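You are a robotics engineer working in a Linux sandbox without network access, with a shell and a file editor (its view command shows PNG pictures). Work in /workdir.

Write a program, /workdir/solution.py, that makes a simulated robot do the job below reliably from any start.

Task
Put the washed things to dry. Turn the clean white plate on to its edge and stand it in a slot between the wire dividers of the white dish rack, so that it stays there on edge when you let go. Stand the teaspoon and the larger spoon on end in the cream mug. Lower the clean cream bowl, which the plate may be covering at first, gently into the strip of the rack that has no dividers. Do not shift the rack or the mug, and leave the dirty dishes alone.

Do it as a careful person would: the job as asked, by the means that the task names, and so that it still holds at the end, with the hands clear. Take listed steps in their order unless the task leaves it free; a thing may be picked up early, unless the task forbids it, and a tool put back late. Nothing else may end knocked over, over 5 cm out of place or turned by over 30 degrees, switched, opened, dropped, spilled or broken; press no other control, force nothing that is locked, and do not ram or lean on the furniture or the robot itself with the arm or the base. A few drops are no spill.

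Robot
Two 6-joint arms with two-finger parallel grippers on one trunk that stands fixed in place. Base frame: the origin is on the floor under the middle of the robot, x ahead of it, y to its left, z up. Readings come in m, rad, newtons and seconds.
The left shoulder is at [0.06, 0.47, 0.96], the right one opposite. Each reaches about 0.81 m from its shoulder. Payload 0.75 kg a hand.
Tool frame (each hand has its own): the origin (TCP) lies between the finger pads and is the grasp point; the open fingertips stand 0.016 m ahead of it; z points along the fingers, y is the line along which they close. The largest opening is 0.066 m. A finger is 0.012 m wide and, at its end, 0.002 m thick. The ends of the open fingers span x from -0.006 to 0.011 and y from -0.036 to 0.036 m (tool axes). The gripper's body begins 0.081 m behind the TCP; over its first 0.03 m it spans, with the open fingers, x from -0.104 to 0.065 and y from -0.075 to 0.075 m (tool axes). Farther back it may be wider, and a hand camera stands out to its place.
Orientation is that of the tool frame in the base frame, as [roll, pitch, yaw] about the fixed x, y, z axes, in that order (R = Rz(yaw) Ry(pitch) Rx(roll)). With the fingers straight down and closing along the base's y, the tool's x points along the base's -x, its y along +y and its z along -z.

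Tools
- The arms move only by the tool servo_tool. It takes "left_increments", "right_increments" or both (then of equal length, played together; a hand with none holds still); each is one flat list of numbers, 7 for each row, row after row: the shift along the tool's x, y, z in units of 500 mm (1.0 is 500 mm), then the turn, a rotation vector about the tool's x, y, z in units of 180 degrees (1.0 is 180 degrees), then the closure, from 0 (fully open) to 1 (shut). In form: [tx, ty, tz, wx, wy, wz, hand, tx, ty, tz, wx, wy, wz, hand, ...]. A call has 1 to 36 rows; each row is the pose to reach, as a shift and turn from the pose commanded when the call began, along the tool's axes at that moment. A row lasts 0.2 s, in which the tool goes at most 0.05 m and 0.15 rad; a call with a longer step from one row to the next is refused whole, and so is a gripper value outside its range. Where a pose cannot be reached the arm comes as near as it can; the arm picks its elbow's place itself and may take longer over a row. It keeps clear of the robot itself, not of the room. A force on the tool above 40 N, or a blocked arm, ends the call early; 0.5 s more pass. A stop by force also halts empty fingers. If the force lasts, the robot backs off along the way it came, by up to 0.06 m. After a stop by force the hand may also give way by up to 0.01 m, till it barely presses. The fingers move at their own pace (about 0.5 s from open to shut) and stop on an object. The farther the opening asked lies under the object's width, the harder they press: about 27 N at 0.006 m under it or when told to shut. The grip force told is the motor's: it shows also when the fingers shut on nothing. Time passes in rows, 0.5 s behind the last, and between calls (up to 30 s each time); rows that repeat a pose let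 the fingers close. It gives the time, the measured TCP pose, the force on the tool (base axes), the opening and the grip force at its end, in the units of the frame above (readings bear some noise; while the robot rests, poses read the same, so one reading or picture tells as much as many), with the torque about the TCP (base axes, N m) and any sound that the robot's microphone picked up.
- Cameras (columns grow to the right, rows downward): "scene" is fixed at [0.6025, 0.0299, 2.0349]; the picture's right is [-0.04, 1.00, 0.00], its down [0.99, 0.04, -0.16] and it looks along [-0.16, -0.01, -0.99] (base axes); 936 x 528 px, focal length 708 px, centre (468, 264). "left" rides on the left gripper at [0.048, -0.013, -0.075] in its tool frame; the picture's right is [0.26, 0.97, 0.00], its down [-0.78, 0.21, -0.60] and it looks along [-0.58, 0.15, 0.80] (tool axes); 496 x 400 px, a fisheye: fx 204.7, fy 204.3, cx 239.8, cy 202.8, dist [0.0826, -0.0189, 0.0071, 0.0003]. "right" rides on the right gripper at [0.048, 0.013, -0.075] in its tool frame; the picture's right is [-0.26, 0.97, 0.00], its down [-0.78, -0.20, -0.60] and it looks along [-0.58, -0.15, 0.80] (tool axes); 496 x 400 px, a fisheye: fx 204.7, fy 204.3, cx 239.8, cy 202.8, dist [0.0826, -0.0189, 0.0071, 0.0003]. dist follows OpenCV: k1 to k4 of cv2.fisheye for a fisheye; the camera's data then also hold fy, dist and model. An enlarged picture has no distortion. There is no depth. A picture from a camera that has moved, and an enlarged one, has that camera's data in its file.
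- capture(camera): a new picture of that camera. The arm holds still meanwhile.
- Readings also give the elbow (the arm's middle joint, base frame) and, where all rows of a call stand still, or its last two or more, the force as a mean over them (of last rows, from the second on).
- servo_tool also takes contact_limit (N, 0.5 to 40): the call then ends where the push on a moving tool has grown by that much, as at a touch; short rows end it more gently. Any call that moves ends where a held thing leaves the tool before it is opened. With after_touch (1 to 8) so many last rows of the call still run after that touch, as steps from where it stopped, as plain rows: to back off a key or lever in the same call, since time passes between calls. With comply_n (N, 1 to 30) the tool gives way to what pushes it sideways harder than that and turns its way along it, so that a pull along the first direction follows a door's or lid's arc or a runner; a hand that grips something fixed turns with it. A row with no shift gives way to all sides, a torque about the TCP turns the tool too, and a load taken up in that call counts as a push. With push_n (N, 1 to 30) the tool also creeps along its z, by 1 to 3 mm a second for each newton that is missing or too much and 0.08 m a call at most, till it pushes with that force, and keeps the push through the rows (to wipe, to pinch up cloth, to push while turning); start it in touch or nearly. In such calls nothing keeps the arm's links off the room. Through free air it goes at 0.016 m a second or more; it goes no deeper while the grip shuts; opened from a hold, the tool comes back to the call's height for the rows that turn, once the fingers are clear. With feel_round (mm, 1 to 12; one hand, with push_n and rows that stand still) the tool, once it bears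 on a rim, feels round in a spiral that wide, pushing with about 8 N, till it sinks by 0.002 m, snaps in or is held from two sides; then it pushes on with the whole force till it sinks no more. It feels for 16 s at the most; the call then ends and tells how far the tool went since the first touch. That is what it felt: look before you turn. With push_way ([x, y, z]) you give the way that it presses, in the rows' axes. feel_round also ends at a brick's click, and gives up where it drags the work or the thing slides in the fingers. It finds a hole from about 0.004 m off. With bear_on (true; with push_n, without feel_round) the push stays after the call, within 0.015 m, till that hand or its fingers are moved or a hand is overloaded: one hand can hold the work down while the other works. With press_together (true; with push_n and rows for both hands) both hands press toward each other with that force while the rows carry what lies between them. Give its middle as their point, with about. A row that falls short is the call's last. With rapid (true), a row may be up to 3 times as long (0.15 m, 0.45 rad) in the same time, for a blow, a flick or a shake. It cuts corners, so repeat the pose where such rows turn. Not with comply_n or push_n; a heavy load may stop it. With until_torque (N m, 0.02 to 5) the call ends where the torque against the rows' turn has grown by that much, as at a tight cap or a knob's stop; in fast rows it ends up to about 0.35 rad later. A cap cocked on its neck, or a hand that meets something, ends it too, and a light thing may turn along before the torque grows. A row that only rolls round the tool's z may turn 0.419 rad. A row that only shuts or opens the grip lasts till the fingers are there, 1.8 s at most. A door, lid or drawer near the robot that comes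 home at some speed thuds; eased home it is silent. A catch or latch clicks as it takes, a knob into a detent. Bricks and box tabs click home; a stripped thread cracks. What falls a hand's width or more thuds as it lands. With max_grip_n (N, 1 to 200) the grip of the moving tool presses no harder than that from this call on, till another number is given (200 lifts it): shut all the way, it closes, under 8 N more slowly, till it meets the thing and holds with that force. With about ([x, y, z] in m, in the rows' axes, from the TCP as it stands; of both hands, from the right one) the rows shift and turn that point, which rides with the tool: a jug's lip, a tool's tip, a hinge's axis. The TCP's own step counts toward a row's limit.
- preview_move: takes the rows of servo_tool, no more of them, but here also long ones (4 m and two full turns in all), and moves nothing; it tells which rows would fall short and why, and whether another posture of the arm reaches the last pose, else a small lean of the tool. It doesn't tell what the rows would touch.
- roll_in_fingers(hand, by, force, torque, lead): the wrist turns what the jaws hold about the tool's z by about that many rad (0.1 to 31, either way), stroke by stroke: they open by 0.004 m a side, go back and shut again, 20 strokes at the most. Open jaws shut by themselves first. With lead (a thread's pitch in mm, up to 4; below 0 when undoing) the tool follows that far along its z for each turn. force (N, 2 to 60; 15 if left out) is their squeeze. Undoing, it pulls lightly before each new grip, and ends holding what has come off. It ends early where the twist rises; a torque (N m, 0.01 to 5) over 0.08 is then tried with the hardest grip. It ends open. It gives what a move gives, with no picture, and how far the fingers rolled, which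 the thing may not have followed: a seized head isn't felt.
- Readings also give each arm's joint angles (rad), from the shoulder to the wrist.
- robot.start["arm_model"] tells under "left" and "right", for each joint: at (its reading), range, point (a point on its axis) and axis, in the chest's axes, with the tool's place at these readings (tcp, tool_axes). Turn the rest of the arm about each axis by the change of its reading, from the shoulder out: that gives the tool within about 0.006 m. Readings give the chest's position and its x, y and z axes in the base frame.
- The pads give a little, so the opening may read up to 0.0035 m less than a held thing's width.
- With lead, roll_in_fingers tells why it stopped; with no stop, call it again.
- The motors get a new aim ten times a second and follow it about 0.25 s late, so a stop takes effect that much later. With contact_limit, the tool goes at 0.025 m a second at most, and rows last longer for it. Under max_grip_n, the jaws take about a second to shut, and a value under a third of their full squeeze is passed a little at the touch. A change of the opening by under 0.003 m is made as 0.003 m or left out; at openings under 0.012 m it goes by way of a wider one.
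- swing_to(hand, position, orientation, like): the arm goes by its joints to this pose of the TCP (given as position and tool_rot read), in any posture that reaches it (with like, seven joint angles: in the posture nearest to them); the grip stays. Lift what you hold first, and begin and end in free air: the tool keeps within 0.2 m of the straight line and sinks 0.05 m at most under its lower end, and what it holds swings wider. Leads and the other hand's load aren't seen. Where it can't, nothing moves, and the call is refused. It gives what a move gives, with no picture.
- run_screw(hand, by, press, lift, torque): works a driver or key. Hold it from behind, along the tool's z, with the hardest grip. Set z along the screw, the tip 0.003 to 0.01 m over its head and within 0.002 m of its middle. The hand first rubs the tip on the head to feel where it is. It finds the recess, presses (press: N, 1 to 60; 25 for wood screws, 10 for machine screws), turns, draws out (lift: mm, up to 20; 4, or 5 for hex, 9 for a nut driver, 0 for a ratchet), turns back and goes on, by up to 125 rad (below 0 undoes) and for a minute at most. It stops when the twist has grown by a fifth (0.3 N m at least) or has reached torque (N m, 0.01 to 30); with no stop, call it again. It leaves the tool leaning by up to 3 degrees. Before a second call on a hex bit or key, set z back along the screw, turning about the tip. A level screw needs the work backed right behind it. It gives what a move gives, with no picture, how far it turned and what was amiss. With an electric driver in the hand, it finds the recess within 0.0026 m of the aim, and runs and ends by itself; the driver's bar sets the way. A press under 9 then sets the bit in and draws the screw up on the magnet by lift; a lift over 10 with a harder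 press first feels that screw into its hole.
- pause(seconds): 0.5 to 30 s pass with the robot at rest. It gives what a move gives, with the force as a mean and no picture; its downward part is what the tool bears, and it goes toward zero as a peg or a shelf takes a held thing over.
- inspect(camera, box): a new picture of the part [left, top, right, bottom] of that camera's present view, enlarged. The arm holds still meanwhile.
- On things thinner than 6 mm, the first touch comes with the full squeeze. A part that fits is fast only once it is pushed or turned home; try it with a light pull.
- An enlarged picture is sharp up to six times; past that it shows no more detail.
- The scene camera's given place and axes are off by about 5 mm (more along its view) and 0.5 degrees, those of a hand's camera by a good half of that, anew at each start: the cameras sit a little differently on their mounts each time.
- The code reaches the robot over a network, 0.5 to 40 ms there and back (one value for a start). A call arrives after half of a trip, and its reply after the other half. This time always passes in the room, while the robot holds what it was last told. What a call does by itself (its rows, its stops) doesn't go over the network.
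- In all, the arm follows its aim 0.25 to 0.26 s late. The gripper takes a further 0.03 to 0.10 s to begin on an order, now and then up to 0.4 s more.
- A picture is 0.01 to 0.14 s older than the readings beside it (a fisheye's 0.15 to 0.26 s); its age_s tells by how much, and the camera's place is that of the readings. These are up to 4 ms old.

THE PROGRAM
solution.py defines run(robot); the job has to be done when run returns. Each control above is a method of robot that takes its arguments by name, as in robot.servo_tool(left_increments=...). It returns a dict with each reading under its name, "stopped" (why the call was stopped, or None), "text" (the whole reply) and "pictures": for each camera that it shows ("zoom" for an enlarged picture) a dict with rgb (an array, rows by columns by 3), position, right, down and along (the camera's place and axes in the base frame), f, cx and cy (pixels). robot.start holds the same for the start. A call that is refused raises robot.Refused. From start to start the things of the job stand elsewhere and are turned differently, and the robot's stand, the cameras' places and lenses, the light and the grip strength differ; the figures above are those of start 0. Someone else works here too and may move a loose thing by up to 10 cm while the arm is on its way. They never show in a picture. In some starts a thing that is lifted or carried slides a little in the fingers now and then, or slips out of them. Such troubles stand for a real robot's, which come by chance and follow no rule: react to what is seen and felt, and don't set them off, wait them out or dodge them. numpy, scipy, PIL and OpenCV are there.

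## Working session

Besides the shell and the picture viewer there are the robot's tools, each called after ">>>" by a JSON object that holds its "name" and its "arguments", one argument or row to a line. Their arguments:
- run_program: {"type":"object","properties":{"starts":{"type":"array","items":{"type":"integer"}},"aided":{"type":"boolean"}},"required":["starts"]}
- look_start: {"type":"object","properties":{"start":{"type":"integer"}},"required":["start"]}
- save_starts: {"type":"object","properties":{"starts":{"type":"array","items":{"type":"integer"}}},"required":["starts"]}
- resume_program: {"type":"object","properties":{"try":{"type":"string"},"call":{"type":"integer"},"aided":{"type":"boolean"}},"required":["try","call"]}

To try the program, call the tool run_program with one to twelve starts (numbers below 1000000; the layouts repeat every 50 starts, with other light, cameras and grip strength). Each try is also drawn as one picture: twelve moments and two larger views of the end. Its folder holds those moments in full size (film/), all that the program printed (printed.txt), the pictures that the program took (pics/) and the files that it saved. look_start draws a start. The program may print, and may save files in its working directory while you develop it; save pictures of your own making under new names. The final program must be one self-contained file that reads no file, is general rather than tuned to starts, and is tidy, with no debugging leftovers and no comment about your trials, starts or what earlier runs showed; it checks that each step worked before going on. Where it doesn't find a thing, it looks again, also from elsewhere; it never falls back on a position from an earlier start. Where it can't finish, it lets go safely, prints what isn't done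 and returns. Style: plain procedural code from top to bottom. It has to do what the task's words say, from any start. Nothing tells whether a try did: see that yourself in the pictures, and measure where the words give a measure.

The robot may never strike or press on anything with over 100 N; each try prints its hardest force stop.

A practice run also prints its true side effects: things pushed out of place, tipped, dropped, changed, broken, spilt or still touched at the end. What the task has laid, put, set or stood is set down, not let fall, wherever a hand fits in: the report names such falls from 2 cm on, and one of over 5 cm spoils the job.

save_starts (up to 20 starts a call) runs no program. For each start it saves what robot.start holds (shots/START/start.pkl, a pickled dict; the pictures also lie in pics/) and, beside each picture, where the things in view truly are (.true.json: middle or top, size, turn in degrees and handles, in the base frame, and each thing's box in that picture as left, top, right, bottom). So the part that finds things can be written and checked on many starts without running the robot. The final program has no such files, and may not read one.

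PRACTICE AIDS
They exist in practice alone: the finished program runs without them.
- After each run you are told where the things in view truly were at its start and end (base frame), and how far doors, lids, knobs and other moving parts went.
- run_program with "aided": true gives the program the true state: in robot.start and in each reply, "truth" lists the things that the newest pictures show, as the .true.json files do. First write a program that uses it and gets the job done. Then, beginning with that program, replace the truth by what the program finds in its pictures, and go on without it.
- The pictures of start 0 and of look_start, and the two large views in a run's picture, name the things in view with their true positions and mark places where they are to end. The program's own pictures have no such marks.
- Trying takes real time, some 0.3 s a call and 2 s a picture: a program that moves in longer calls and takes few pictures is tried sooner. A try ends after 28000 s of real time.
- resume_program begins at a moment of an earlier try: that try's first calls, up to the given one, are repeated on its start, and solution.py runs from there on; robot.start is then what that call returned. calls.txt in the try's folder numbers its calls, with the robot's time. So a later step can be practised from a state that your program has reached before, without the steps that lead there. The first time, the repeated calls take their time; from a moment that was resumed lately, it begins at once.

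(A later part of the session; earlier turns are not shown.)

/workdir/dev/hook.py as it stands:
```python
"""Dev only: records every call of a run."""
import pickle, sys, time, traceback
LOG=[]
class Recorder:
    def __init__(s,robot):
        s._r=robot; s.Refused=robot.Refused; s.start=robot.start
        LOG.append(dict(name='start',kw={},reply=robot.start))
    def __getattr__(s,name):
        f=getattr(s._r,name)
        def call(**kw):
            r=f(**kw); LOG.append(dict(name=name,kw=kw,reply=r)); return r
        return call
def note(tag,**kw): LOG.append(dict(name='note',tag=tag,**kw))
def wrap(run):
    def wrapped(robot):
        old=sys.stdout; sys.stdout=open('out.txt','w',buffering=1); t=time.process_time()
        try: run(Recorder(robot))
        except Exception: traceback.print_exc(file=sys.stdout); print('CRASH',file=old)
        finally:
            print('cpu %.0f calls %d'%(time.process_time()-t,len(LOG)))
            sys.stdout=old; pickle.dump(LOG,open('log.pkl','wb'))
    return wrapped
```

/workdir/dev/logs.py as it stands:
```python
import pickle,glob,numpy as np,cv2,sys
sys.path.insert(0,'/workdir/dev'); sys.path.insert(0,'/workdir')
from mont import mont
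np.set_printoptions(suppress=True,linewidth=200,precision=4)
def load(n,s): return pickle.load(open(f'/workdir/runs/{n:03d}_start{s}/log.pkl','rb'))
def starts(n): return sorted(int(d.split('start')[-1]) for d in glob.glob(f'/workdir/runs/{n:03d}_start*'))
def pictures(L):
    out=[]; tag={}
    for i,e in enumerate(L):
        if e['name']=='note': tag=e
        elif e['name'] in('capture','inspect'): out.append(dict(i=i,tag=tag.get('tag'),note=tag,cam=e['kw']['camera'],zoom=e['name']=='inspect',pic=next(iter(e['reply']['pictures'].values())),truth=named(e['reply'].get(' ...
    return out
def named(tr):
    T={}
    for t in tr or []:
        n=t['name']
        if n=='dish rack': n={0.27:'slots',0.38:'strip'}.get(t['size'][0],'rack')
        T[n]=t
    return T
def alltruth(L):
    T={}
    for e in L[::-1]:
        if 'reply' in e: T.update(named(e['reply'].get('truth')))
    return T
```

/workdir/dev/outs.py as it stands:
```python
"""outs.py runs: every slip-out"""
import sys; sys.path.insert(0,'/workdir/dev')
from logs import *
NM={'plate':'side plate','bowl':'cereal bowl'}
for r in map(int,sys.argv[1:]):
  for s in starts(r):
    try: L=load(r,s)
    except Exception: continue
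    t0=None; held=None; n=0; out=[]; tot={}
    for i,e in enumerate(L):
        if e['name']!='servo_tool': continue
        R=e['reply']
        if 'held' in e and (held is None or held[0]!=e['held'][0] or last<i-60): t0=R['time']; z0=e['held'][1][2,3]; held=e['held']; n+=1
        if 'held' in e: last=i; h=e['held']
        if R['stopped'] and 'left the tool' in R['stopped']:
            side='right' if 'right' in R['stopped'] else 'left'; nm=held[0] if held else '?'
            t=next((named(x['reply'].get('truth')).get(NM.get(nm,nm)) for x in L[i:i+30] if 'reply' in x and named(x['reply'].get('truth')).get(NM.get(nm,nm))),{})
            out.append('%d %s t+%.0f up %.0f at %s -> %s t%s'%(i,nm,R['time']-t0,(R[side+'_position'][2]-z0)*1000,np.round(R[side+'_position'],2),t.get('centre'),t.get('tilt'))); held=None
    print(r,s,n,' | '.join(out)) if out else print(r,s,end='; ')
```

```bash
cd /workdir; grep -h "IN PLACE bowl" runs/0{26,27,28,29,30,31,32,33,34}_start*/out.txt | grep -v NOT | awk '{print $5}' | sort | tr '\n' ' '; echo; grep -h "IN PLACE plate" runs/0{26,27,28,29,30,31,32,33,34}_start*/out.txt | grep -v NOT | awk '{print $5}' | sort | tr '\n' ' '; echo;  grep "NOT IN PLACE \(plate\|bowl\)" runs/0{26,27,28,29,30,31,32,33}_start*/out.txt | cut -c1-120; grep -h "IN PLACE bowl" runs/034_start68/out.txt;  python3 dev/outs.py 24 25 26 28 30 31 32 33 | cut -c1-900; cat dev/diag.py
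```

```text
0.46 0.46 0.47 0.47 0.48 0.49 0.50 0.51 0.51 0.54 0.55 0.55 0.55 0.56 0.56 0.56 0.56 0.57 0.57 0.57 0.58 0.58 0.58 0.58 0.58 0.58 0.59 0.59 0.59 0.60 0.60 0.61 0.61 0.61 
0.27 0.30 0.30 0.31 0.31 0.33 0.33 0.35 0.35 0.35 0.36 0.36 0.36 0.36 0.36 0.36 0.37 0.37 0.37 0.37 0.37 0.38 0.38 0.38 0.38 0.38 0.39 0.40 0.40 0.40 0.41 0.41 0.42 0.43 0.49 
610 IN PLACE bowl 0.57 err [ 0  8 -5] true [0.319, -0.128, 0.966] 23
24 15 7 173 teaspoon t+2 up 6 at [ 0.34 -0.27  0.93] -> [0.359, -0.257, 0.907] t13 | 281 teaspoon t+10 up 137 at [ 0.43 -0.32  1.06] -> [0.355, -0.307, 0.908] t176
24 18; 24 19 5 307 spoon t+4 up 23 at [ 0.34 -0.34  0.94] -> [0.311, -0.345, 0.909] t4
24 20; 24 21; 24 66; 24 67; 25 15 4 523 spoon t+6 up 83 at [ 0.35 -0.34  1.  ] -> [0.317, -0.343, 0.909] t17
25 18; 25 23; 25 24; 25 26; 25 27; 28 28; 28 29 5 191 teaspoon t+8 up 87 at [ 0.5  -0.32  1.  ] -> [0.513, -0.324, 0.907] t5 | 277 teaspoon t+13 up 187 at [ 0.56 -0.4   1.11] -> [0.648, -0.389, 0.909] t18
28 30; 28 31; 28 32; 28 33; 30 34; 30 35; 30 36; 30 37; 30 38; 30 39; 31 29; 31 33; 31 36; 31 39; 32 59; 32 61; 32 65; 32 72; 32 75 5 422 spoon t+6 up 81 at [ 0.33 -0.34  1.  ] -> [0.317, -0.349, 0.909] t4
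32 80; 33 61 6 102 plate t+6 up 63 at [0.35 0.3  1.07] -> [0.462, 0.323, 0.973] t2 | 451 spoon t+5 up 40 at [ 0.35 -0.4   0.95] -> [0.307, -0.395, 0.909] t0
33 68 4 207 teaspoon t+26 up 195 at [ 0.49 -0.42  1.11] -> [0.44, -0.428, 0.907] t1
33 77; 33 80; 33 89; 33 161; 


# ---- dev wrapper
import sys; sys.path.insert(0,'/workdir/dev')
import hook, logs
np.set_printoptions(suppress=True,linewidth=200)
W=[]; NM={'plate':'side plate','bowl':'cereal bowl'}
def _chain(n=3):
    f=sys._getframe(2); out=[]
    while f and len(out)<n:
        k=f.f_code.co_name
        if k not in('g','attempt','<listcomp>','<genexpr>','<lambda>') and k[0]!='_': out.append(k)
        f=f.f_back
    return '<'.join(out)
def _wrap(name,after=None,before=None):
    f=globals()[name]
    def g(*a,**k):
        b=before(*a) if before else None; r=f(*a,**k)
        if after: after(r,b,*a)
        return r
    globals()[name]=g
def _t(): return '%d'%(len(hook.LOG))
def _pic(arm):
    hook.note(_chain(4).split('<',0)[0],read=arm.read,hand=true_pose(arm),error=arm.error.copy(),mount=arm.mount,holds=arm.holds,grip=arm.grip,things=dict(W[0].things)); return hook.LOG[-1]
def _truth(name):
    for e in hook.LOG[::-1][:12]:
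        t=logs.named(e.get('reply',{}).get('truth')).get(NM.get(name,name))
        if t: return t
def _fix():
    for e in hook.LOG[::-1]:
        s=logs.named(e.get('reply',{}).get('truth')).get('strip')
        if s:
            r=W[0].things['rack']; return shift(*s['top'][:2],.9)@turn(Z,(s['yaw']+90)*DEG)@shift(.083)@np.linalg.inv(shift(*r[:2,3],.9)@turn(Z,np.arctan2(r[1,0],r[0,0])))
def _err(name,P):
    t=_truth(name); F=_fix()
    if not t or F is None or 'centre' not in t: return ''
    c=(F@P@{'plate':shift(z=-.01),'bowl':shift(z=-.034),'spoon':shift(z=.009),'teaspoon':shift(z=.007),'mug':shift(.019,0,.0475)}[name])[:3,3]
    return 'err %s'%((c-t['centre'])*1000).round().astype(int)
SC=[0]
_wrap('fit',lambda r,b,*a:SC.__setitem__(0,r[1]))
_wrap('find_rack',lambda r,b,w:print(_t(),'rack %.2f'%SC[0],w.things['rack'][:3,3].round(3),(w.things['rack'][2,:2]/DEG).round(1)),lambda w:W.append(w))
def _g(r,b,w,arm,*a):
    b['hand0']=b['hand']; b['hand']=true_pose(arm); d=difference(b['hand'],b['hand0']); b['score']=SC[0]
    print(_t(),'  glance',arm.side[0],b['tag'].split('<')[0],'%.2f'%SC[0],*(['%.0fmm %.1fdeg'%(length(d[:3])*1000,length(d[3:])/DEG)] if r.shows_rack else []))
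_wrap('glance',_g,lambda w,arm,*a:_pic(arm))
_snapshot=snapshot
def snapshot(arm):
    if _chain(1)!='glance': _pic(arm)
    return _snapshot(arm)
_wrap('close_up',None,lambda arm,*a:_pic(arm))
_refine=refine; RF=[]
def refine(*a):
    o=_refine(*a); RF.append(o); return o
def _rec(P,b,w,views,name,mid,uns):
    near=lambda p:P is not None and length(difference(p,P)[:2])<.02 and (name not in SPOON_SCALE or abs(difference(p,P)[5])<.3)
    print(_t(),' recognise',name,len(views),'best %.2f other %.2f'%(max([s for p,s in RF if near(p)]+[0]),max([s for p,s in RF if not near(p)]+[0])),*([P[:3,3].round(3),'tilt %.0f'%(np.arccos(min(1,P[2,2]))/DEG),_err(name,P)] if P is not None else ['NONE']),*(['askew %.2f'%max(LD)] if LD else []))
LD=[]; _wrap('locate_dish',lambda r,*a:LD.append(r[1]))
_wrap('recognise',_rec,lambda *a:(RF.clear(),LD.clear()))
_wrap('sight',lambda r,b,w,v,n,*_:print(_t(),' sight',n,'%.2f'%SC[0],r,(difference(w.things[n],b)[:3]*1000).round(),'%.0fdeg'%(length(difference(w.things[n],b)[3:])/DEG),_err(n,w.things[n])),lambda w,v,n,*_:w.things[n])
_wrap('choose',lambda r,b,cost,*rg:print(_t(),'choose %.3f'%r[1],r[0].round(2)))
def _m(r,b,w,arm,h,reach,least):
    d=difference(arm.grip@np.linalg.inv(b[0]),np.eye(4)); print(_t(),' grip',arm.holds,'%.2f'%SC[0],(d[:3]*1000).round(),(d[3:]/DEG).round(),'hand',(difference(true_pose(arm),FG[0])[:3]*1000).round(),_err(arm.holds,true_pose(arm)@arm.grip))
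_wrap('measure_grip',_m,lambda w,arm,h,r,l:(arm.grip,))
FG=[0]
def _fg(name,hand,grip,width,pairs,own,reach):
    FG[0]=hand; hook.note('fit_grip',thing=name,hand_pose=hand,grip=grip,pairs=[[(v.picture,v.pose) for v in p] for p in pairs],own=(own.picture,own.pose),reach=reach,width=width,true=_truth(name),rack=W[0].things['rack'])
_wrap('fit_grip',None,_fg)
_wrap('shortfall',lambda r,b,*a:print(_t(),' short',_chain(1),(r*1000).round(),'w',a[0].width))
def _p(r,b,w,arm,n):
    t=_truth(n) or {}; print(_t(),'IN PLACE' if r else 'NOT IN PLACE',n,'%.2f'%SC[0],_err(n,w.things[n]),'true',t.get('centre'),t.get('tilt'))
_wrap('is_in_place',_p)
def _ls(r,b,views,name,mug):
    hook.note('locate_spoon',thing=name,views=[(v.picture,v.pose) for v in views],mug=mug,true=_truth(name),rack=W[0].things['rack'])
    if name=='teaspoon': k=SC[0]; print(_t(),' aslarge %.2f'%_locate_spoon(views,'spoon',mug)[1]); SC[0]=k
_locate_spoon=locate_spoon; _wrap('locate_spoon',_ls)
def _pr(r,b,w,arm,goal):
    J=r[-1]; T=forward(arm,J,arm.error)[1]; h=crowding(w,arm,T,outer_balls(arm),0)+strain(w,arm,J)+2*load_strain(arm.holds,arm.grip,T)
    if h>.015: print(_t(),' HAZARD %.3f'%h,_chain(3))
_wrap('plan_route',_pr)
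_take=take_reading
def take_reading(arm,reply):
    _take(arm,reply)
    if arm.holds and hook.LOG[-1]['name']=='servo_tool': hook.LOG[-1]['held']=(arm.holds,true_pose(arm),arm.grip,_chain(5))
_main=run
def _run(robot):
    try: _main(robot)
    finally: hook.note('fix',fix=_fix())
run=hook.wrap(_run)grep: runs/026_start*/out.txt: No such file or directory
grep: runs/026_start*/out.txt: No such file or directory
grep: runs/026_start*/out.txt: No such file or directory
```

```bash
cd /workdir; cat src/2b_moves.py; cat src/2_plan.py
```

```text
# The ranges from which a grip (place, tilt, lean, give, side) and a resting place (place, spin, roll,
# drop, side) are chosen. The sign of side chooses between two ways round. The plate is always taken
# so that the hand's camera sees its face.
ROUND, NONE, EITHER = (-4, 4), (0, 0), (-1, 1)
GRIP_RANGE = {"plate": [ROUND, (19.4 * DEG, 19.4 * DEG), (-10 * DEG, 10 * DEG), (0, 28 * DEG), NONE],
              "bowl": [ROUND, (13 * DEG, 17 * DEG), (-30 * DEG, 30 * DEG), NONE, EITHER],
              "teaspoon": [(-0.04, 0.012), (-30 * DEG, 30 * DEG), (-35 * DEG, 45 * DEG), (-0.4, 0.4), EITHER],
              "spoon": [(-0.05, 0.018), (-30 * DEG, 30 * DEG), (-25 * DEG, 45 * DEG), (-0.3, 0.3), EITHER]}
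REST_RANGE = {"plate": [(-0.49, 8.49), ROUND, (0, 12 * DEG), NONE, EITHER],
              "bowl": [(-0.49, 7.49), ROUND, NONE, NONE, NONE],
              "teaspoon": [(10 * DEG, 34 * DEG), ROUND, (-np.pi, np.pi), (0, 0.03), NONE],
              "spoon": [(10 * DEG, 24 * DEG), ROUND, (-np.pi, np.pi), (0, 0.03), NONE]}
# Along the strip, the bowl has most room before the first divider, and else midway between two.
BOWL_SPOTS = np.r_[-0.12, DIVIDERS[:7] + 0.012]
EASY_SPOON_GRIP = (-0.033, 0, 8 * DEG, 0, -1)
OPENING = {"plate": 0.036, "bowl": 0.036, "teaspoon": 0.022, "spoon": 0.027}
RELEASE = {**OPENING, "plate": 0.06}  # Let go, the plate leans over in its slot.


def grip_on(name, choice, shut=True):
    """The tool's pose in a thing's frame. As the fingers shut, the thing may give by an angle."""
    place, tilt, lean, give, side = choice
    give = 0 if shut else give
    way_round = turn(Z, np.where(side < 0, 0, np.pi))
    if name in SPOON_SCALE:
        dip = 0.016 * np.cos(lean) + 0.006 * abs(np.sin(lean)) + 0.01 * abs(np.sin(tilt))
        aside = -0.005 * np.sin(tilt)  # The upper finger must touch first; the lower one would flip the spoon.
        return shift(place, aside) @ turn(Z, give) @ turn(X, tilt) @ shift(z=dip) @ turn(Y, np.pi - lean) @ way_round
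    if name == "plate":
        rim = shift(-0.091, 0, -0.006) @ turn(Y, np.pi / 2 + tilt + give)
    else:
        rim = shift(-0.0715, 0, -0.007) @ turn(Y, np.pi - tilt)
    return turn(Z, place) @ rim @ turn(X, lean) @ turn(Z, np.pi / 2) @ way_round


def way_to_grip(name, pose, choice):
    """Tool poses before the thing, nearly on it, on it, a little over it and well over it."""
    tool = pose @ grip_on(name, choice, shut=False)
    before = tool @ shift(z=-0.07 if name == "plate" else -0.1)
    return np.array([before, tool @ shift(z=-0.03), tool, shift(z=0.04) @ tool, shift(z=0.085) @ tool])


def on_end(name, lean, roll):
    """A spoon's pose as it stands on the tip of its bowl and leans toward x."""
    tip, height, _ = SPOON_SHAPE[-1] * SPOON_SCALE[name]
    return turn(Y, lean + np.pi / 2) @ turn(X, roll + np.pi) @ shift(-tip, 0, -height)


def way_to_rest(world, name, choice):
    """The thing's poses over its resting place, on the way in and at rest."""
    place, spin, roll, drop, side = choice
    if name == "plate":  # The rim enters in the middle of the slot, then makes room for the foot.
        slot = world.things["rack"] @ shift(0.044, DIVIDERS[0] + 0.015 + 0.03 * np.round(place), 0.024)
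        slot = slot @ turn(X, DIVIDER_LEAN) @ turn(Z, np.where(side < 0, 0, np.pi))
        standing = shift(z=0.1) @ turn(X, -np.pi / 2) @ turn(Z, spin)
        return np.array([slot @ shift(0, aside, up) @ turn(X, -share * roll) @ standing
                         for aside, up, share in ((0, 0.1, 1), (0.001, 0.062, 0.8), (0.008, 0.025, 0), (0.009, 0, 0))])
    if name == "bowl":  # Tipped a little, its rim is under the rack's top wire before it fills the strip.
        spot = world.things["rack"] @ shift(0, BOWL_SPOTS[np.round(place).astype(int)], 0.092)
        return np.array([spot @ shift(across, 0, up) @ turn(Y, -tip * DEG) @ turn(Z, spin) for across, up, tip in
                         ((-0.074, 0.115, 12), (-0.075, 0.044, 12), (-0.0815, 0.031, 8), (-0.0805, 0.016, 0), (-0.08, 0, 0))])
    mug = shift(*world.things["mug"][:3, 3]) @ turn(Z, spin)
    return np.array([mug @ shift(ahead * np.tan(place), 0, up) @ on_end(name, place, roll)
                     for ahead, up in ((-0.015, 0.125), (-0.02, 0.07), (drop - 0.035, drop + 0.012))])


def grip_cost(world, arm, name, pose, choice):
    place, tilt, lean, give, _ = choice
    way = way_to_grip(name, pose, choice)
    balls = hand_balls(OPENING[name])
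    tips = balls[:, Z] > -0.02
    near = np.maximum(crowding(world, arm, way, balls[tips], 0.012, (name, "counter")),
                      crowding(world, arm, way, balls[~tips], 0.022, (name,)))
    cost = near.max(0) + 0.2 * near.mean(0) + posture_cost(world, arm, way) + 0.004 * lean ** 2 + 0.02 * abs(give)
    if name in SPOON_SCALE:  # Tilted fingertips hold only the spoon's high, narrow neck.
        height = np.interp(place, *SPOON_SHAPE.T[:2] * SPOON_SCALE[name])
        cost += 0.01 * tilt ** 2 + 4 * excess(0.004 + 0.016 * abs(np.sin(tilt)) - height)
        held = way[2] @ np.linalg.inv(grip_on(name, choice))
        cost += crowding(world, arm, held, BALLS[name], 0, (name, "counter"))
    return cost


def rest_cost(world, arm, name, grip, choice):
    """The grip is the thing's pose in the tool's frame."""
    place, _, roll, drop, _ = choice
    way = way_to_rest(world, name, choice)
    tools = way @ np.linalg.inv(grip)
    tools = np.concatenate([shift(z=0.03) @ tools[:1], tools, tools[-1:] @ shift(z=-0.07)])
    near = crowding(world, arm, tools, hand_balls(RELEASE[name]), 0.018, (name,))
    load = crowding(world, arm, way, BALLS[name], 0.03, (name, "rack", "mug", "counter", *SPOON_SCALE))
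    cost = near.max(0) + 0.2 * near.mean(0) + load.max(0) + load_strain(name, grip, tools).max(0)
    if name == "plate":  # The bowl will need a spot within reach, well away from the plate.
        spots = carry(world.things["rack"], shift(-0.079, BOWL_SPOTS)[:, :3, 3])
        aside = abs(carry(np.linalg.inv(way[-1]), spots)[..., Z])
        cost += 0.3 * (excess(length(spots - arm.shoulder) - 0.58) + excess(0.15 - aside)).min(-1)
        cost += 0.01 * roll + 0.003 * (abs(place - 4) > 3.5)
    if name == "bowl":
        cost += 0.004 * (place > 0.5)
    if name in SPOON_SCALE:  # With its back to the mug's wall, a spoon stays as it is put.
        cost += 0.003 * excess(abs(roll) - 40 * DEG)
    return cost + 0.15 * drop + excess(drop - 0.01) + posture_cost(world, arm, tools)


def rest_cost_from(world, arm, name, tool, choice):
    """What has been measured at one pose of the tool holds only near it, so straying from it costs."""
    change = np.linalg.inv(tool) @ way_to_rest(world, name, choice)[0] @ np.linalg.inv(arm.grip)
    moved, turned = length(change[..., :3, 3]), Rotation.from_matrix(change[..., :3, :3]).magnitude()
    return rest_cost(world, arm, name, arm.grip, choice) + 0.3 * excess(moved - 0.02) + 0.05 * excess(turned - 0.15)


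def spot_cost(world, spot):
    """A spoon is laid only on bare counter, no farther out than the rack and the mug stand."""
    patch = carry(spot, np.array([(x, y, 0) for x in np.linspace(-0.09, 0.09, 7) for y in (-0.02, 0.02)]))
    bare = np.median([sample(view.roomy, pixels_of(view, patch.reshape(-1, 14, 3))) for view in world.survey], 0)
    beyond = excess(world.middle[X] - 0.13 - patch[..., X]) + excess(patch[..., X] - world.things["mug"][X, 3] - 0.03)
    return 0.2 * excess(0.5 - bare).max(-1).reshape(spot.shape[:-2]) + beyond.max(-1)


def choose(cost, *ranges):
    """The best of a few searches, and its cost."""
    low, high = np.vstack(ranges).T
    return min((search(cost, low, high, 1500, 60) for _ in range(4)), key=lambda found: found[1])


def plan_grip(world, arm, name, may_detour):
    """A grip from which a thing can be put in its place. A spoon that lies too cramped for that
    gets some other grip, and a roomier spot to be laid on first."""
    pose = world.things[name]

    def direct_cost(choice):
        grip = np.linalg.inv(grip_on(name, choice[:5]))
        return grip_cost(world, arm, name, pose, choice[:5]) + rest_cost(world, arm, name, grip, choice[5:])

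    def spot_for(choice):
        return shift(choice[5], choice[6]) @ pose @ turn(Z, choice[7])

    def detour_cost(choice):
        spot = spot_for(choice)
        grips = ((pose, choice[:5]), (spot, choice[:5]), (spot, EASY_SPOON_GRIP))
        return 0.003 + spot_cost(world, spot) + sum(grip_cost(world, arm, name, *grip) for grip in grips)

    (choice, cost), spot = choose(direct_cost, GRIP_RANGE[name], REST_RANGE[name]), None
    if may_detour and name in SPOON_SCALE and cost > 0.007:
        detour, price = choose(detour_cost, GRIP_RANGE[name], [(-0.2, 0.2), (-0.25, 0.25), (-2, 2)])
        if price < cost:
            choice, cost, spot = detour, price, spot_for(detour)
    if cost > 0.1:
        raise Trouble(f"there is no room to take the {name}")
    return choice[:5], spot


# ---------------------------------------------------------------------------------- planning

def solid(one, two):
    """Distance to the body that lies inside two surfaces which meet at right angles."""
    return np.hypot(excess(one), excess(two)) + np.minimum(np.maximum(one, two), 0)


def distance_to(name, x, y, z):
    """Distance from points, given in a thing's own frame, to that thing."""
    if name == "rack":
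        outline = solid(abs(x) - 0.135, abs(y) - 0.185) - 0.02
        dividers = solid(solid(abs(x - 0.048) - 0.053, abs(y - 0.04) - 0.137), z - 0.099)
        return np.minimum(solid(abs(outline) - 0.005, z - 0.125), dividers)
    if name == "mug":
        handle = solid(solid(abs(x - 0.058) - 0.02, abs(y) - 0.007), z - 0.088)
        return np.minimum(solid(abs(np.hypot(x, y) - 0.037) - 0.002, z - 0.095), handle)
    if name == "plate":
        return solid(np.hypot(x, y) - 0.1, abs(z + 0.01) - 0.01)
    if name == "bowl":
        return solid(np.hypot(x, y) - 0.075 - 0.3 * np.minimum(z, 0), abs(z + 0.034) - 0.034)
    along, height, half_width = SPOON_SHAPE.T * SPOON_SCALE[name]
    flat = solid(abs(x) - along[-1], abs(y) - np.interp(x, along, half_width))
    return solid(flat, abs(z - np.interp(x, along, height)) - 0.002)


def clearance(world, arm, points, skip):
    """Distance from points to the nearest thing, the other arm or the unexamined surroundings."""
    x, y, z = np.moveaxis(points, -1, 0)
    gap = solid(0.55 - x, COUNTER + 0.6 - z)
    if "room" not in skip:
        gap = np.minimum(gap, solid(np.minimum(world.left_limit - y, world.middle[X] + 0.3 - x), z - COUNTER - 0.28))
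    if "counter" not in skip:
        gap = np.minimum(gap, z - COUNTER)
    for name, pose in world.things.items():
        if name not in skip and name != arm.holds:
            local = carry(np.linalg.inv(pose), points)
            gap = np.minimum(gap, distance_to(name, *np.moveaxis(local, -1, 0)))
    for other in world.arms:
        column = np.hypot(x - other.shoulder[X], y - other.shoulder[Y]) - 0.05
        gap = np.minimum(gap, solid(column, z - other.shoulder[Z] - 0.03))
        if other is not arm:
            elbow = forward(other, solve(other, other.read))[0]
            for centre, radius in ((other.read @ shift(z=-0.11), 0.14), (elbow @ shift(z=0.22), 0.1),
                                   (elbow @ shift(z=0.05), 0.1)):
                gap = np.minimum(gap, length(points - centre[:3, 3]) - radius)
    return gap


def crowding(world, arm, tool, balls, margin, skip=()):
    """How far balls that ride on the tool come inside the margin round things. Near misses count more."""
    gap = (clearance(world, arm, carry(tool, balls[:, :3]), skip) - balls[:, 3]).min(-1)
    return excess(margin - gap) + 3 * excess(margin / 3 - gap)


def strain(world, arm, joints):
    """How far joint angles pass their limits or bring the forearm near things, in about metres."""
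    forearm = np.array([(0, 0, z, 0.045) for z in (0.1, 0.17, 0.24)])
    beyond = (excess(LOWEST - joints) + excess(joints - HIGHEST)).sum(-1)
    lift, bend = joints[..., 1], joints[..., 2]
    ahead = UPPER_ARM * np.sin(lift + ELBOW_OFFSET) + FOREARM * np.sin(lift + bend)
    overhead = 2 * excess(0.12 - ahead)  # With the wrist over the shoulder, the arm can turn inside out.
    return 0.15 * beyond + overhead + crowding(world, arm, forward(arm, joints, arm.error)[0], forearm, 0.02)


def posture_cost(world, arm, poses):
    """The cost of going straight through tool poses (steps, candidates, 4, 4)."""
    joints = solve(arm, np.array(poses), arm.error)
    jumps = excess(abs(np.diff(joints, axis=0)) - 0.7).sum((0, -1))
    effort = abs(joints[0] - solve(arm, arm.aim)).sum(-1)
    stretch = excess(1 - joints[..., 2]).max(0)  # A straight elbow turns friction into false force.
    return strain(world, arm, joints).max(0) + 0.02 * jumps + 0.0002 * effort + 0.08 * stretch ** 2


def outer_balls(arm):
    """The balls of the hand as it is, and of what it holds."""
    balls = hand_balls(max(arm.opening, arm.width))
    if not arm.holds:
        return balls
    load = BALLS[arm.holds]
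    return np.vstack([balls, np.c_[carry(arm.grip, load[:, :3]), load[:, 3]]])


def plan_route(world, arm, goal):
    """Joint angles along a route to a true pose. It comes near to things only toward its ends."""
    ends = np.array([solve(arm, arm.aim), joints_for(arm, goal)])
    balls, marks = outer_balls(arm), np.linspace(0, 1, 36)

    def route(bends, shares):
        waves = np.sin(shares[:, None] * np.pi * [1, 2])
        return ends[0] + shares[:, None] * (ends[1] - ends[0]) + waves @ bends.T.reshape(-1, 2, 6)

    def hazards(bends, margin):
        joints = route(bends, marks)
        tool = forward(arm, joints, arm.error)[1]
        near = crowding(world, arm, tool, balls, margin)
        return near + strain(world, arm, joints) + 2 * load_strain(arm.holds, arm.grip, tool)

    def cost(bends):
        return (hazards(bends, 0.045) ** 2).mean(-1) ** 0.5 + 0.002 * length(bends.T)

    def is_clear(bends, margin, stretch):
        found = hazards(bends, margin)[0]
        return np.all(found < np.maximum(found[0] * (marks < stretch), found[-1] * (marks > 1 - stretch)) + 0.005)

    best = np.zeros(12)
    if hazards(best, 0)[0, -1] > 0.05:
        raise Trouble(f"the {arm.side} arm has no room where it is to go")
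    for reach, rounds in ((0.4, 50), (0.8, 100), (1.2, 150)):
        if is_clear(best, 0.03, 0.3):
            break
        limit = reach * np.r_[np.ones(6), np.full(6, 0.5)]
        best = min(best, search(cost, -limit, limit, 600, rounds)[0], key=cost)
    if not is_clear(best, 0.008, 0.8):
        raise Trouble(f"the {arm.side} arm found no clear route")
    return route(best, np.linspace(0, 1, 400))[0]


def travel(world, arm, goal):
    """Goes through free air to a true pose, more slowly with a load."""
    joints = plan_route(world, arm, goal)
    poses = forward(arm, joints)[1]
    rows = np.maximum(length(np.diff(poses[:, :3, 3], axis=0)) / 0.04,
                      abs(np.diff(joints, axis=0)).sum(-1) / 0.14).cumsum() / (0.7 if arm.holds else 1)
    marks = np.linspace(0, rows[-1], int(rows[-1]) + 2)[1:]
    follow(arm, poses[np.r_[np.searchsorted(rows, marks[:-1]) + 1, -1, -1]])


def load_strain(name, grip, tool):
    """A plate twists between the pads unless it hangs under them; a bowl is kept upright."""
    if name == "plate":
        lever = tool[..., Z, X] * grip[..., Z, 3] - tool[..., Z, Z] * grip[..., X, 3]
        return excess(abs(lever) - 0.028)
    if name == "bowl":
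        return 0.2 * excess(np.cos(20 * DEG) - (tool @ grip)[..., Z, Z])
    return np.zeros(tool.shape[:-2])


def look_over(world, arm, target, distance=0.36, slant=(0.0, 0.0)):
    """Brings the hand's camera over a point, as near to the given slant as the arm can reach."""
    def pose(ahead, aside, back):
        pointing = turn(X, aside) @ turn(Y, np.pi - ahead)
        return shift(*target) @ pointing @ shift(-arm.mount[X, 3], 0, -arm.mount[Z, 3] - back)

    def cost(choice):
        ahead, aside, back = choice
        tool = pose(*choice)
        wish = np.hypot(ahead - slant[0], aside - slant[1]) + 4 * abs(back - distance)
        near = crowding(world, arm, tool, outer_balls(arm), 0.05)
        return posture_cost(world, arm, [tool]) + near + load_strain(arm.holds, arm.grip, tool) + 0.005 * wish

    travel(world, arm, pose(*search(cost, [-0.3, -1.25, 0.2], [1.1, 1.25, 0.75], 600, 30)[0]))
```

View /workdir/runs/034_start102/film.png

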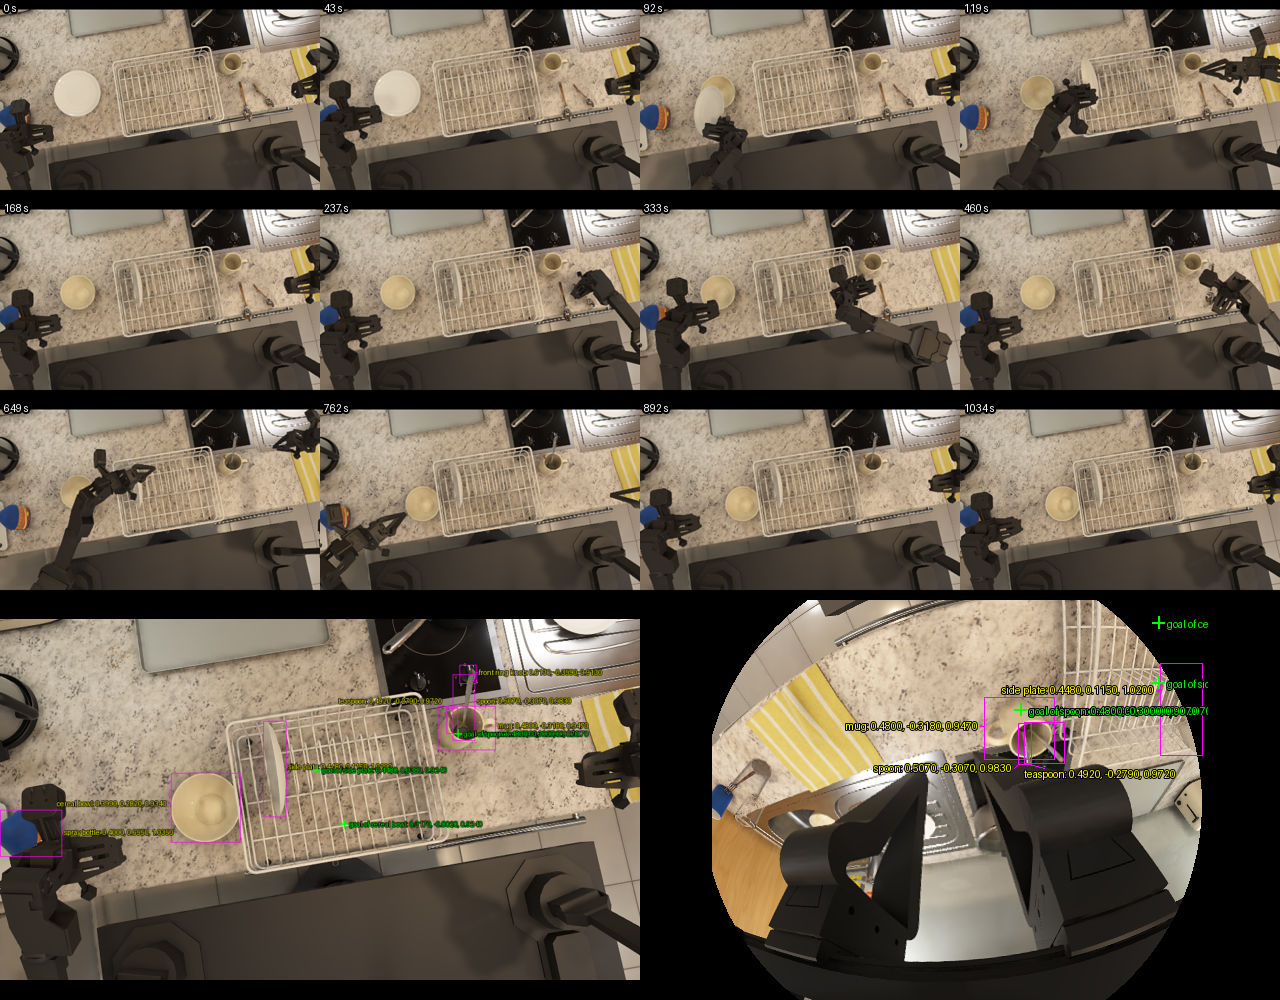

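```bash
cd /workdir; cat src/1_base.py; cat dev/x_resume.py; cat dev/resume.txt; sed -n 625,640p runs/034_start102/calls.txt | cut -c1-150
```

```text
"""Puts the washed things to dry: plate on edge in the rack, spoons in the mug, bowl in the rack.

Things are found by fitting outlines to pictures. The rack's wires tell where a camera truly is,
which corrects the arm's readings. Grips, resting places and routes are searched for against a
model of the hand and of the things. Poses are 4 x 4 matrices, lengths metres, angles radians.
"""
from functools import cache, partial
from types import SimpleNamespace

import cv2
import numpy as np
from scipy.spatial.transform import Rotation

X, Y, Z = 0, 1, 2
DEG = np.pi / 180
COUNTER = 0.9
RANDOM = np.random.default_rng(0)


class Trouble(Exception):
    """A step did not work."""


# ---------------------------------------------------------------------------------- geometry

def shift(x=0.0, y=0.0, z=0.0):
    offset = np.stack(np.broadcast_arrays(x, y, z), -1)
    pose = np.tile(np.eye(4), offset.shape[:-1] + (1, 1))
    pose[..., :3, 3] = offset
    return pose


def turn(axis, angle):
    i, j = (axis + 1) % 3, (axis + 2) % 3
    pose = np.tile(np.eye(4), np.shape(angle) + (1, 1))
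    pose[..., i, i] = pose[..., j, j] = np.cos(angle)
    pose[..., j, i], pose[..., i, j] = np.sin(angle), -np.sin(angle)
    return pose


def nudge(pose, step):
    """The pose shifted by step[:3] and turned about its own origin by step[3:], in base axes."""
    spin = Rotation.from_rotvec(step[..., 3:]).as_matrix() @ pose[..., :3, :3]
    moved = shift(*(pose[..., :3, 3] + step[..., :3]).T)
    moved[..., :3, :3] = spin
    return moved


def difference(pose, other):
    """The step that nudges the other pose on to this one."""
    spin = Rotation.from_matrix(pose[:3, :3] @ other[:3, :3].T).as_rotvec()
    return np.r_[pose[:3, 3] - other[:3, 3], spin]


def carry(pose, points):
    return points @ pose[..., :3, :3].swapaxes(-1, -2) + pose[..., None, :3, 3]


def length(vectors):
    return np.linalg.norm(vectors, axis=-1)


def excess(value):
    return np.maximum(value, 0)


def search(cost, low, high, tries=600, rounds=40, size=40):
    """Differential evolution: the cheapest parameters between low and high, and their cost."""
    pool = RANDOM.uniform(low, high, (tries, len(low)))
    pool[0] = (np.array(low) + high) / 2
    value = np.concatenate([cost(part.T) for part in np.array_split(pool, 1 + tries // 300)])
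    keep = np.argsort(value)[:size]
    pool, value = pool[keep], value[keep]
    for _ in range(rounds):
        leaders = pool[RANDOM.choice(np.argsort(value)[:size // 5], size)]
        one, two = pool[RANDOM.integers(size, size=(2, size))]
        trial = pool + RANDOM.uniform(0.3, 0.9, (size, 1)) * (leaders - pool + one - two)
        trial = np.clip(trial, low, high)
        tried = cost(trial.T)
        better = tried < value
        pool[better], value[better] = trial[better], tried[better]
    return pool[value.argmin()], value.min()


# ---------------------------------------------------------------------------------- the arms

UPPER_ARM, ELBOW_OFFSET = np.hypot(0.06, 0.3), np.arctan2(0.06, 0.3)
FOREARM, HAND, WIDEST = 0.3, 0.1997, 0.066
LOWEST = np.array([-2.9, -1.6, 0.55, -2.9, 0.3, -2.9])
HIGHEST = np.array([2.9, 1.15, 3.0, 2.9, 2.08, 2.9])
# An arm's error is an offset for each joint and a shift of the shoulder.
NO_ERROR = np.zeros(9)
LIKELY_ERROR = np.r_[[0.5 * DEG] * 3, [2.2 * DEG] * 3, 0.01, 0.01, 0.004]

# Balls (x, y, z, radius) that fill a finger, from its inner face, and the rest of the hand.
FINGER = np.array([(0, .0015, .0135, .0025), (.007, .0015, .0135, .0025), (.004, .004, .001, .007),
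                   (.0045, .007, -.012, .01), (.004, .011, -.028, .014), (.004, .013, -.045, .018),
                   (.003, .014, -.065, .022)])
PALM = np.array([(x, y, -.093, .022) for x in (-.017, .014) for y in (-.056, -.028, 0, .028, .056)]
                + [(x, y, -.083, .01) for x in (-.026, 0, .023) for y in (-.068, .068)]
                + [(-.087, 0, -.117, .036), (-.05, 0, -.12, .03), (.052, -.013, -.08, .018),
                   (.052, .013, -.08, .018), (.045, 0, -.11, .025)]
                + [(0, 0, z, .04) for z in (-.13, -.165, -.2, -.235)])


def forward(arm, joints, error=NO_ERROR):
    """The forearm's frame at the elbow and the tool's pose for joint readings (..., 6)."""
    base, lift, bend, twist, pitch, roll = np.moveaxis(joints + error[:6], -1, 0)
    upper_arm = shift(*arm.shoulder + error[6:]) @ turn(Z, base) @ turn(Y, lift)
    elbow = upper_arm @ shift(0.06, 0, 0.3) @ turn(Y, bend)
    wrist = elbow @ shift(z=FOREARM) @ turn(Z, twist) @ turn(Y, pitch) @ turn(Z, roll)
    return elbow, wrist @ shift(z=HAND)


def solve(arm, tool, error=NO_ERROR):
    """The joint readings for a tool pose. Out of reach, the elbow overshoots its limit."""
    wrist = tool[..., :3, 3] - HAND * tool[..., :3, 2]
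    x, y, z = np.moveaxis(wrist - arm.shoulder - error[6:], -1, 0)
    span = (x * x + y * y + z * z - UPPER_ARM ** 2 - FOREARM ** 2) / (2 * UPPER_ARM * FOREARM)
    fold = np.arccos(np.clip(span, -1, 1))
    base, bend = np.arctan2(y, x), fold + ELBOW_OFFSET
    lift = np.arctan2(np.hypot(x, y), z) - ELBOW_OFFSET
    lift = lift - np.arctan2(FOREARM * np.sin(fold), UPPER_ARM + FOREARM * np.cos(fold))
    rest = turn(Y, -lift - bend) @ turn(Z, -base) @ tool
    twist = np.arctan2(rest[..., 1, 2], rest[..., 0, 2])
    pitch = np.arccos(np.clip(rest[..., 2, 2], -1, 1))
    roll = np.arctan2(rest[..., 2, 1], -rest[..., 2, 0])
    return np.stack([base, lift, bend - excess(span - 1), twist, pitch, roll], -1) - error[:6]


def hand_balls(opening):
    finger = FINGER + [0, opening / 2, 0, 0]
    return np.vstack([finger, finger * [1, -1, 1, 1], PALM])


def take_reading(arm, reply):
    arm.read = shift(*reply[arm.side + "_position"])
    arm.read[:3, :3] = Rotation.from_euler("xyz", reply[arm.side + "_tool_rot"]).as_matrix()
    arm.width, arm.support = reply[arm.side + "_gripper_width"], reply[arm.side + "_wrist_force"][Z]


def true_pose(arm):
    return forward(arm, solve(arm, arm.read), arm.error)[1]


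def learn_error(arm, hand):
    """Changes the arm's error in the likeliest way that explains a sighting of the hand."""
    joints, believed = solve(arm, arm.read), true_pose(arm)
    slope = np.array([difference(forward(arm, joints, arm.error + probe)[1], believed)
                      for probe in 0.01 * np.diag(LIKELY_ERROR)]).T / 0.01
    arm.error = arm.error + LIKELY_ERROR * (np.linalg.pinv(slope) @ difference(hand, believed))


def follow(arm, poses):
    """Commands these tool poses one after the other."""
    for first in range(0, len(poses), 18):
        part = poses[first:first + 18]
        rows = np.linalg.inv(arm.aim) @ part
        rows = np.c_[rows[:, :3, 3] / 0.5, Rotation.from_matrix(rows[:, :3, :3]).as_rotvec() / np.pi,
                     np.full(len(part), 1 - arm.opening / WIDEST)]
        reply = arm.robot.servo_tool(**{arm.side + "_increments": rows.ravel().tolist()})
        take_reading(arm, reply)
        arm.aim = part[-1]
        if reply["stopped"] or "out of reach" in reply["text"]:
            arm.aim = arm.read
            raise Trouble(f"the {arm.side} arm {reply['stopped'] or 'fell short'}")


def joints_for(arm, pose):
    """The joint readings that bring the hand to a true pose, or as near to it as is safe."""
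    return np.clip(solve(arm, pose, arm.error), LOWEST - 0.1, HIGHEST + 0.1)


def stepped(start, step, stride):
    count = int(max(length(step[:3]) / stride, length(step[3:]) / 0.08)) + 1
    return nudge(start, np.outer(np.arange(1, count + 1) / count, step))


def slide(arm, goal, stride=0.02):
    """Moves straight to a true pose. The soft arm trails its command, so it goes by the reading."""
    follow(arm, stepped(arm.aim, difference(forward(arm, joints_for(arm, goal))[1], arm.read), stride))


def creep(arm, way, stride, touch=0, play=0):
    """Feels its way through true poses, stride millimetres at a time, till they end or it is held up.

    Friction alone can stall the arm for some steps, so only on the last millimetres, where a touch
    is expected, does it stop at the first sign of one. Once held up, it stops pressing. Toward the
    end it lets itself be guided off its way by some play, so as not to shove what guides it.
    """
    legs = zip([true_pose(arm), *way], way)
    path = np.vstack([stepped(start, difference(end, start), 0.001) for start, end in legs])
    done = stalls = 0
    while done < len(path) - 2:
        support = arm.support
        slack = np.repeat([play, 4 * play], 3) * (len(path) - done < 2 * touch)
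        guided = np.clip(difference(true_pose(arm), path[done]), -slack, slack)
        slide(arm, nudge(path[min(done + stride, len(path) - 1)], guided))
        nearest = length(path[:, :3, 3] - true_pose(arm)[:3, 3]).argmin()
        done, stalls = max(done, nearest), stalls + 1 if nearest < done + stride / 3 else 0
        touches = len(path) - done < touch and (stalls > 1 or arm.support > support + 8)
        if touches or stalls > 6 or arm.support > 20:
            return follow(arm, stepped(arm.aim, difference(arm.read, arm.aim), 0.02))


def set_grip(arm, opening):
    arm.opening = opening
    follow(arm, np.array([arm.aim] * 3))


# ---- experiment: go on from the middle of a try (steps in dev/resume.txt)
def _exp(robot):
    todo=open('/workdir/dev/resume.txt').read().split()
    R=robot.servo_tool(left_increments=[0]*21,right_increments=[0]*21)
    R=dict(R); R['pictures']={c:robot.capture(camera=c)['pictures'][c] for c in('left','right','scene')}; robot.start=R
    T=logs.named(hook.LOG[-1]['reply'].get('truth'))
    left, right = make_arm(robot, "left", 1), make_arm(robot, "right", -1)
    world = SimpleNamespace(robot=robot, arms=[left, right], things={}, known=set(), placed=[], survey=[], not_seen_at={n:[] for n in SEEN}, middle=np.array([0.42, 0, COUNTER]), left_limit=0.58)
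    t=T.get('side plate')
    if t and 'plate' not in todo: world.things['plate']=shift(*t['centre'])@turn(Z,t['yaw']*DEG)@turn(X,np.pi/2); world.placed.append('plate')
    get_bearings(world)
    for name in todo: put_to_dry(world,world.arms[name in SPOON_SCALE],name)
    for arm in world.arms: attempt(stand_by, world, arm)
    print('placed',world.placed)
run=hook.wrap(_exp)
teaspoon
625 908.2 s servo_tool
626 909.3 s servo_tool
627 916.0 s servo_tool
628 917.0 s servo_tool
629 921.2 s servo_tool
630 922.1 s servo_tool
631 923.1 s servo_tool
632 923.1 s inspect
633 927.9 s inspect
634 932.3 s servo_tool
635 933.4 s servo_tool
636 933.4 s capture
637 938.1 s servo_tool
638 939.2 s servo_tool
639 939.2 s capture
640 939.6 s inspect
```

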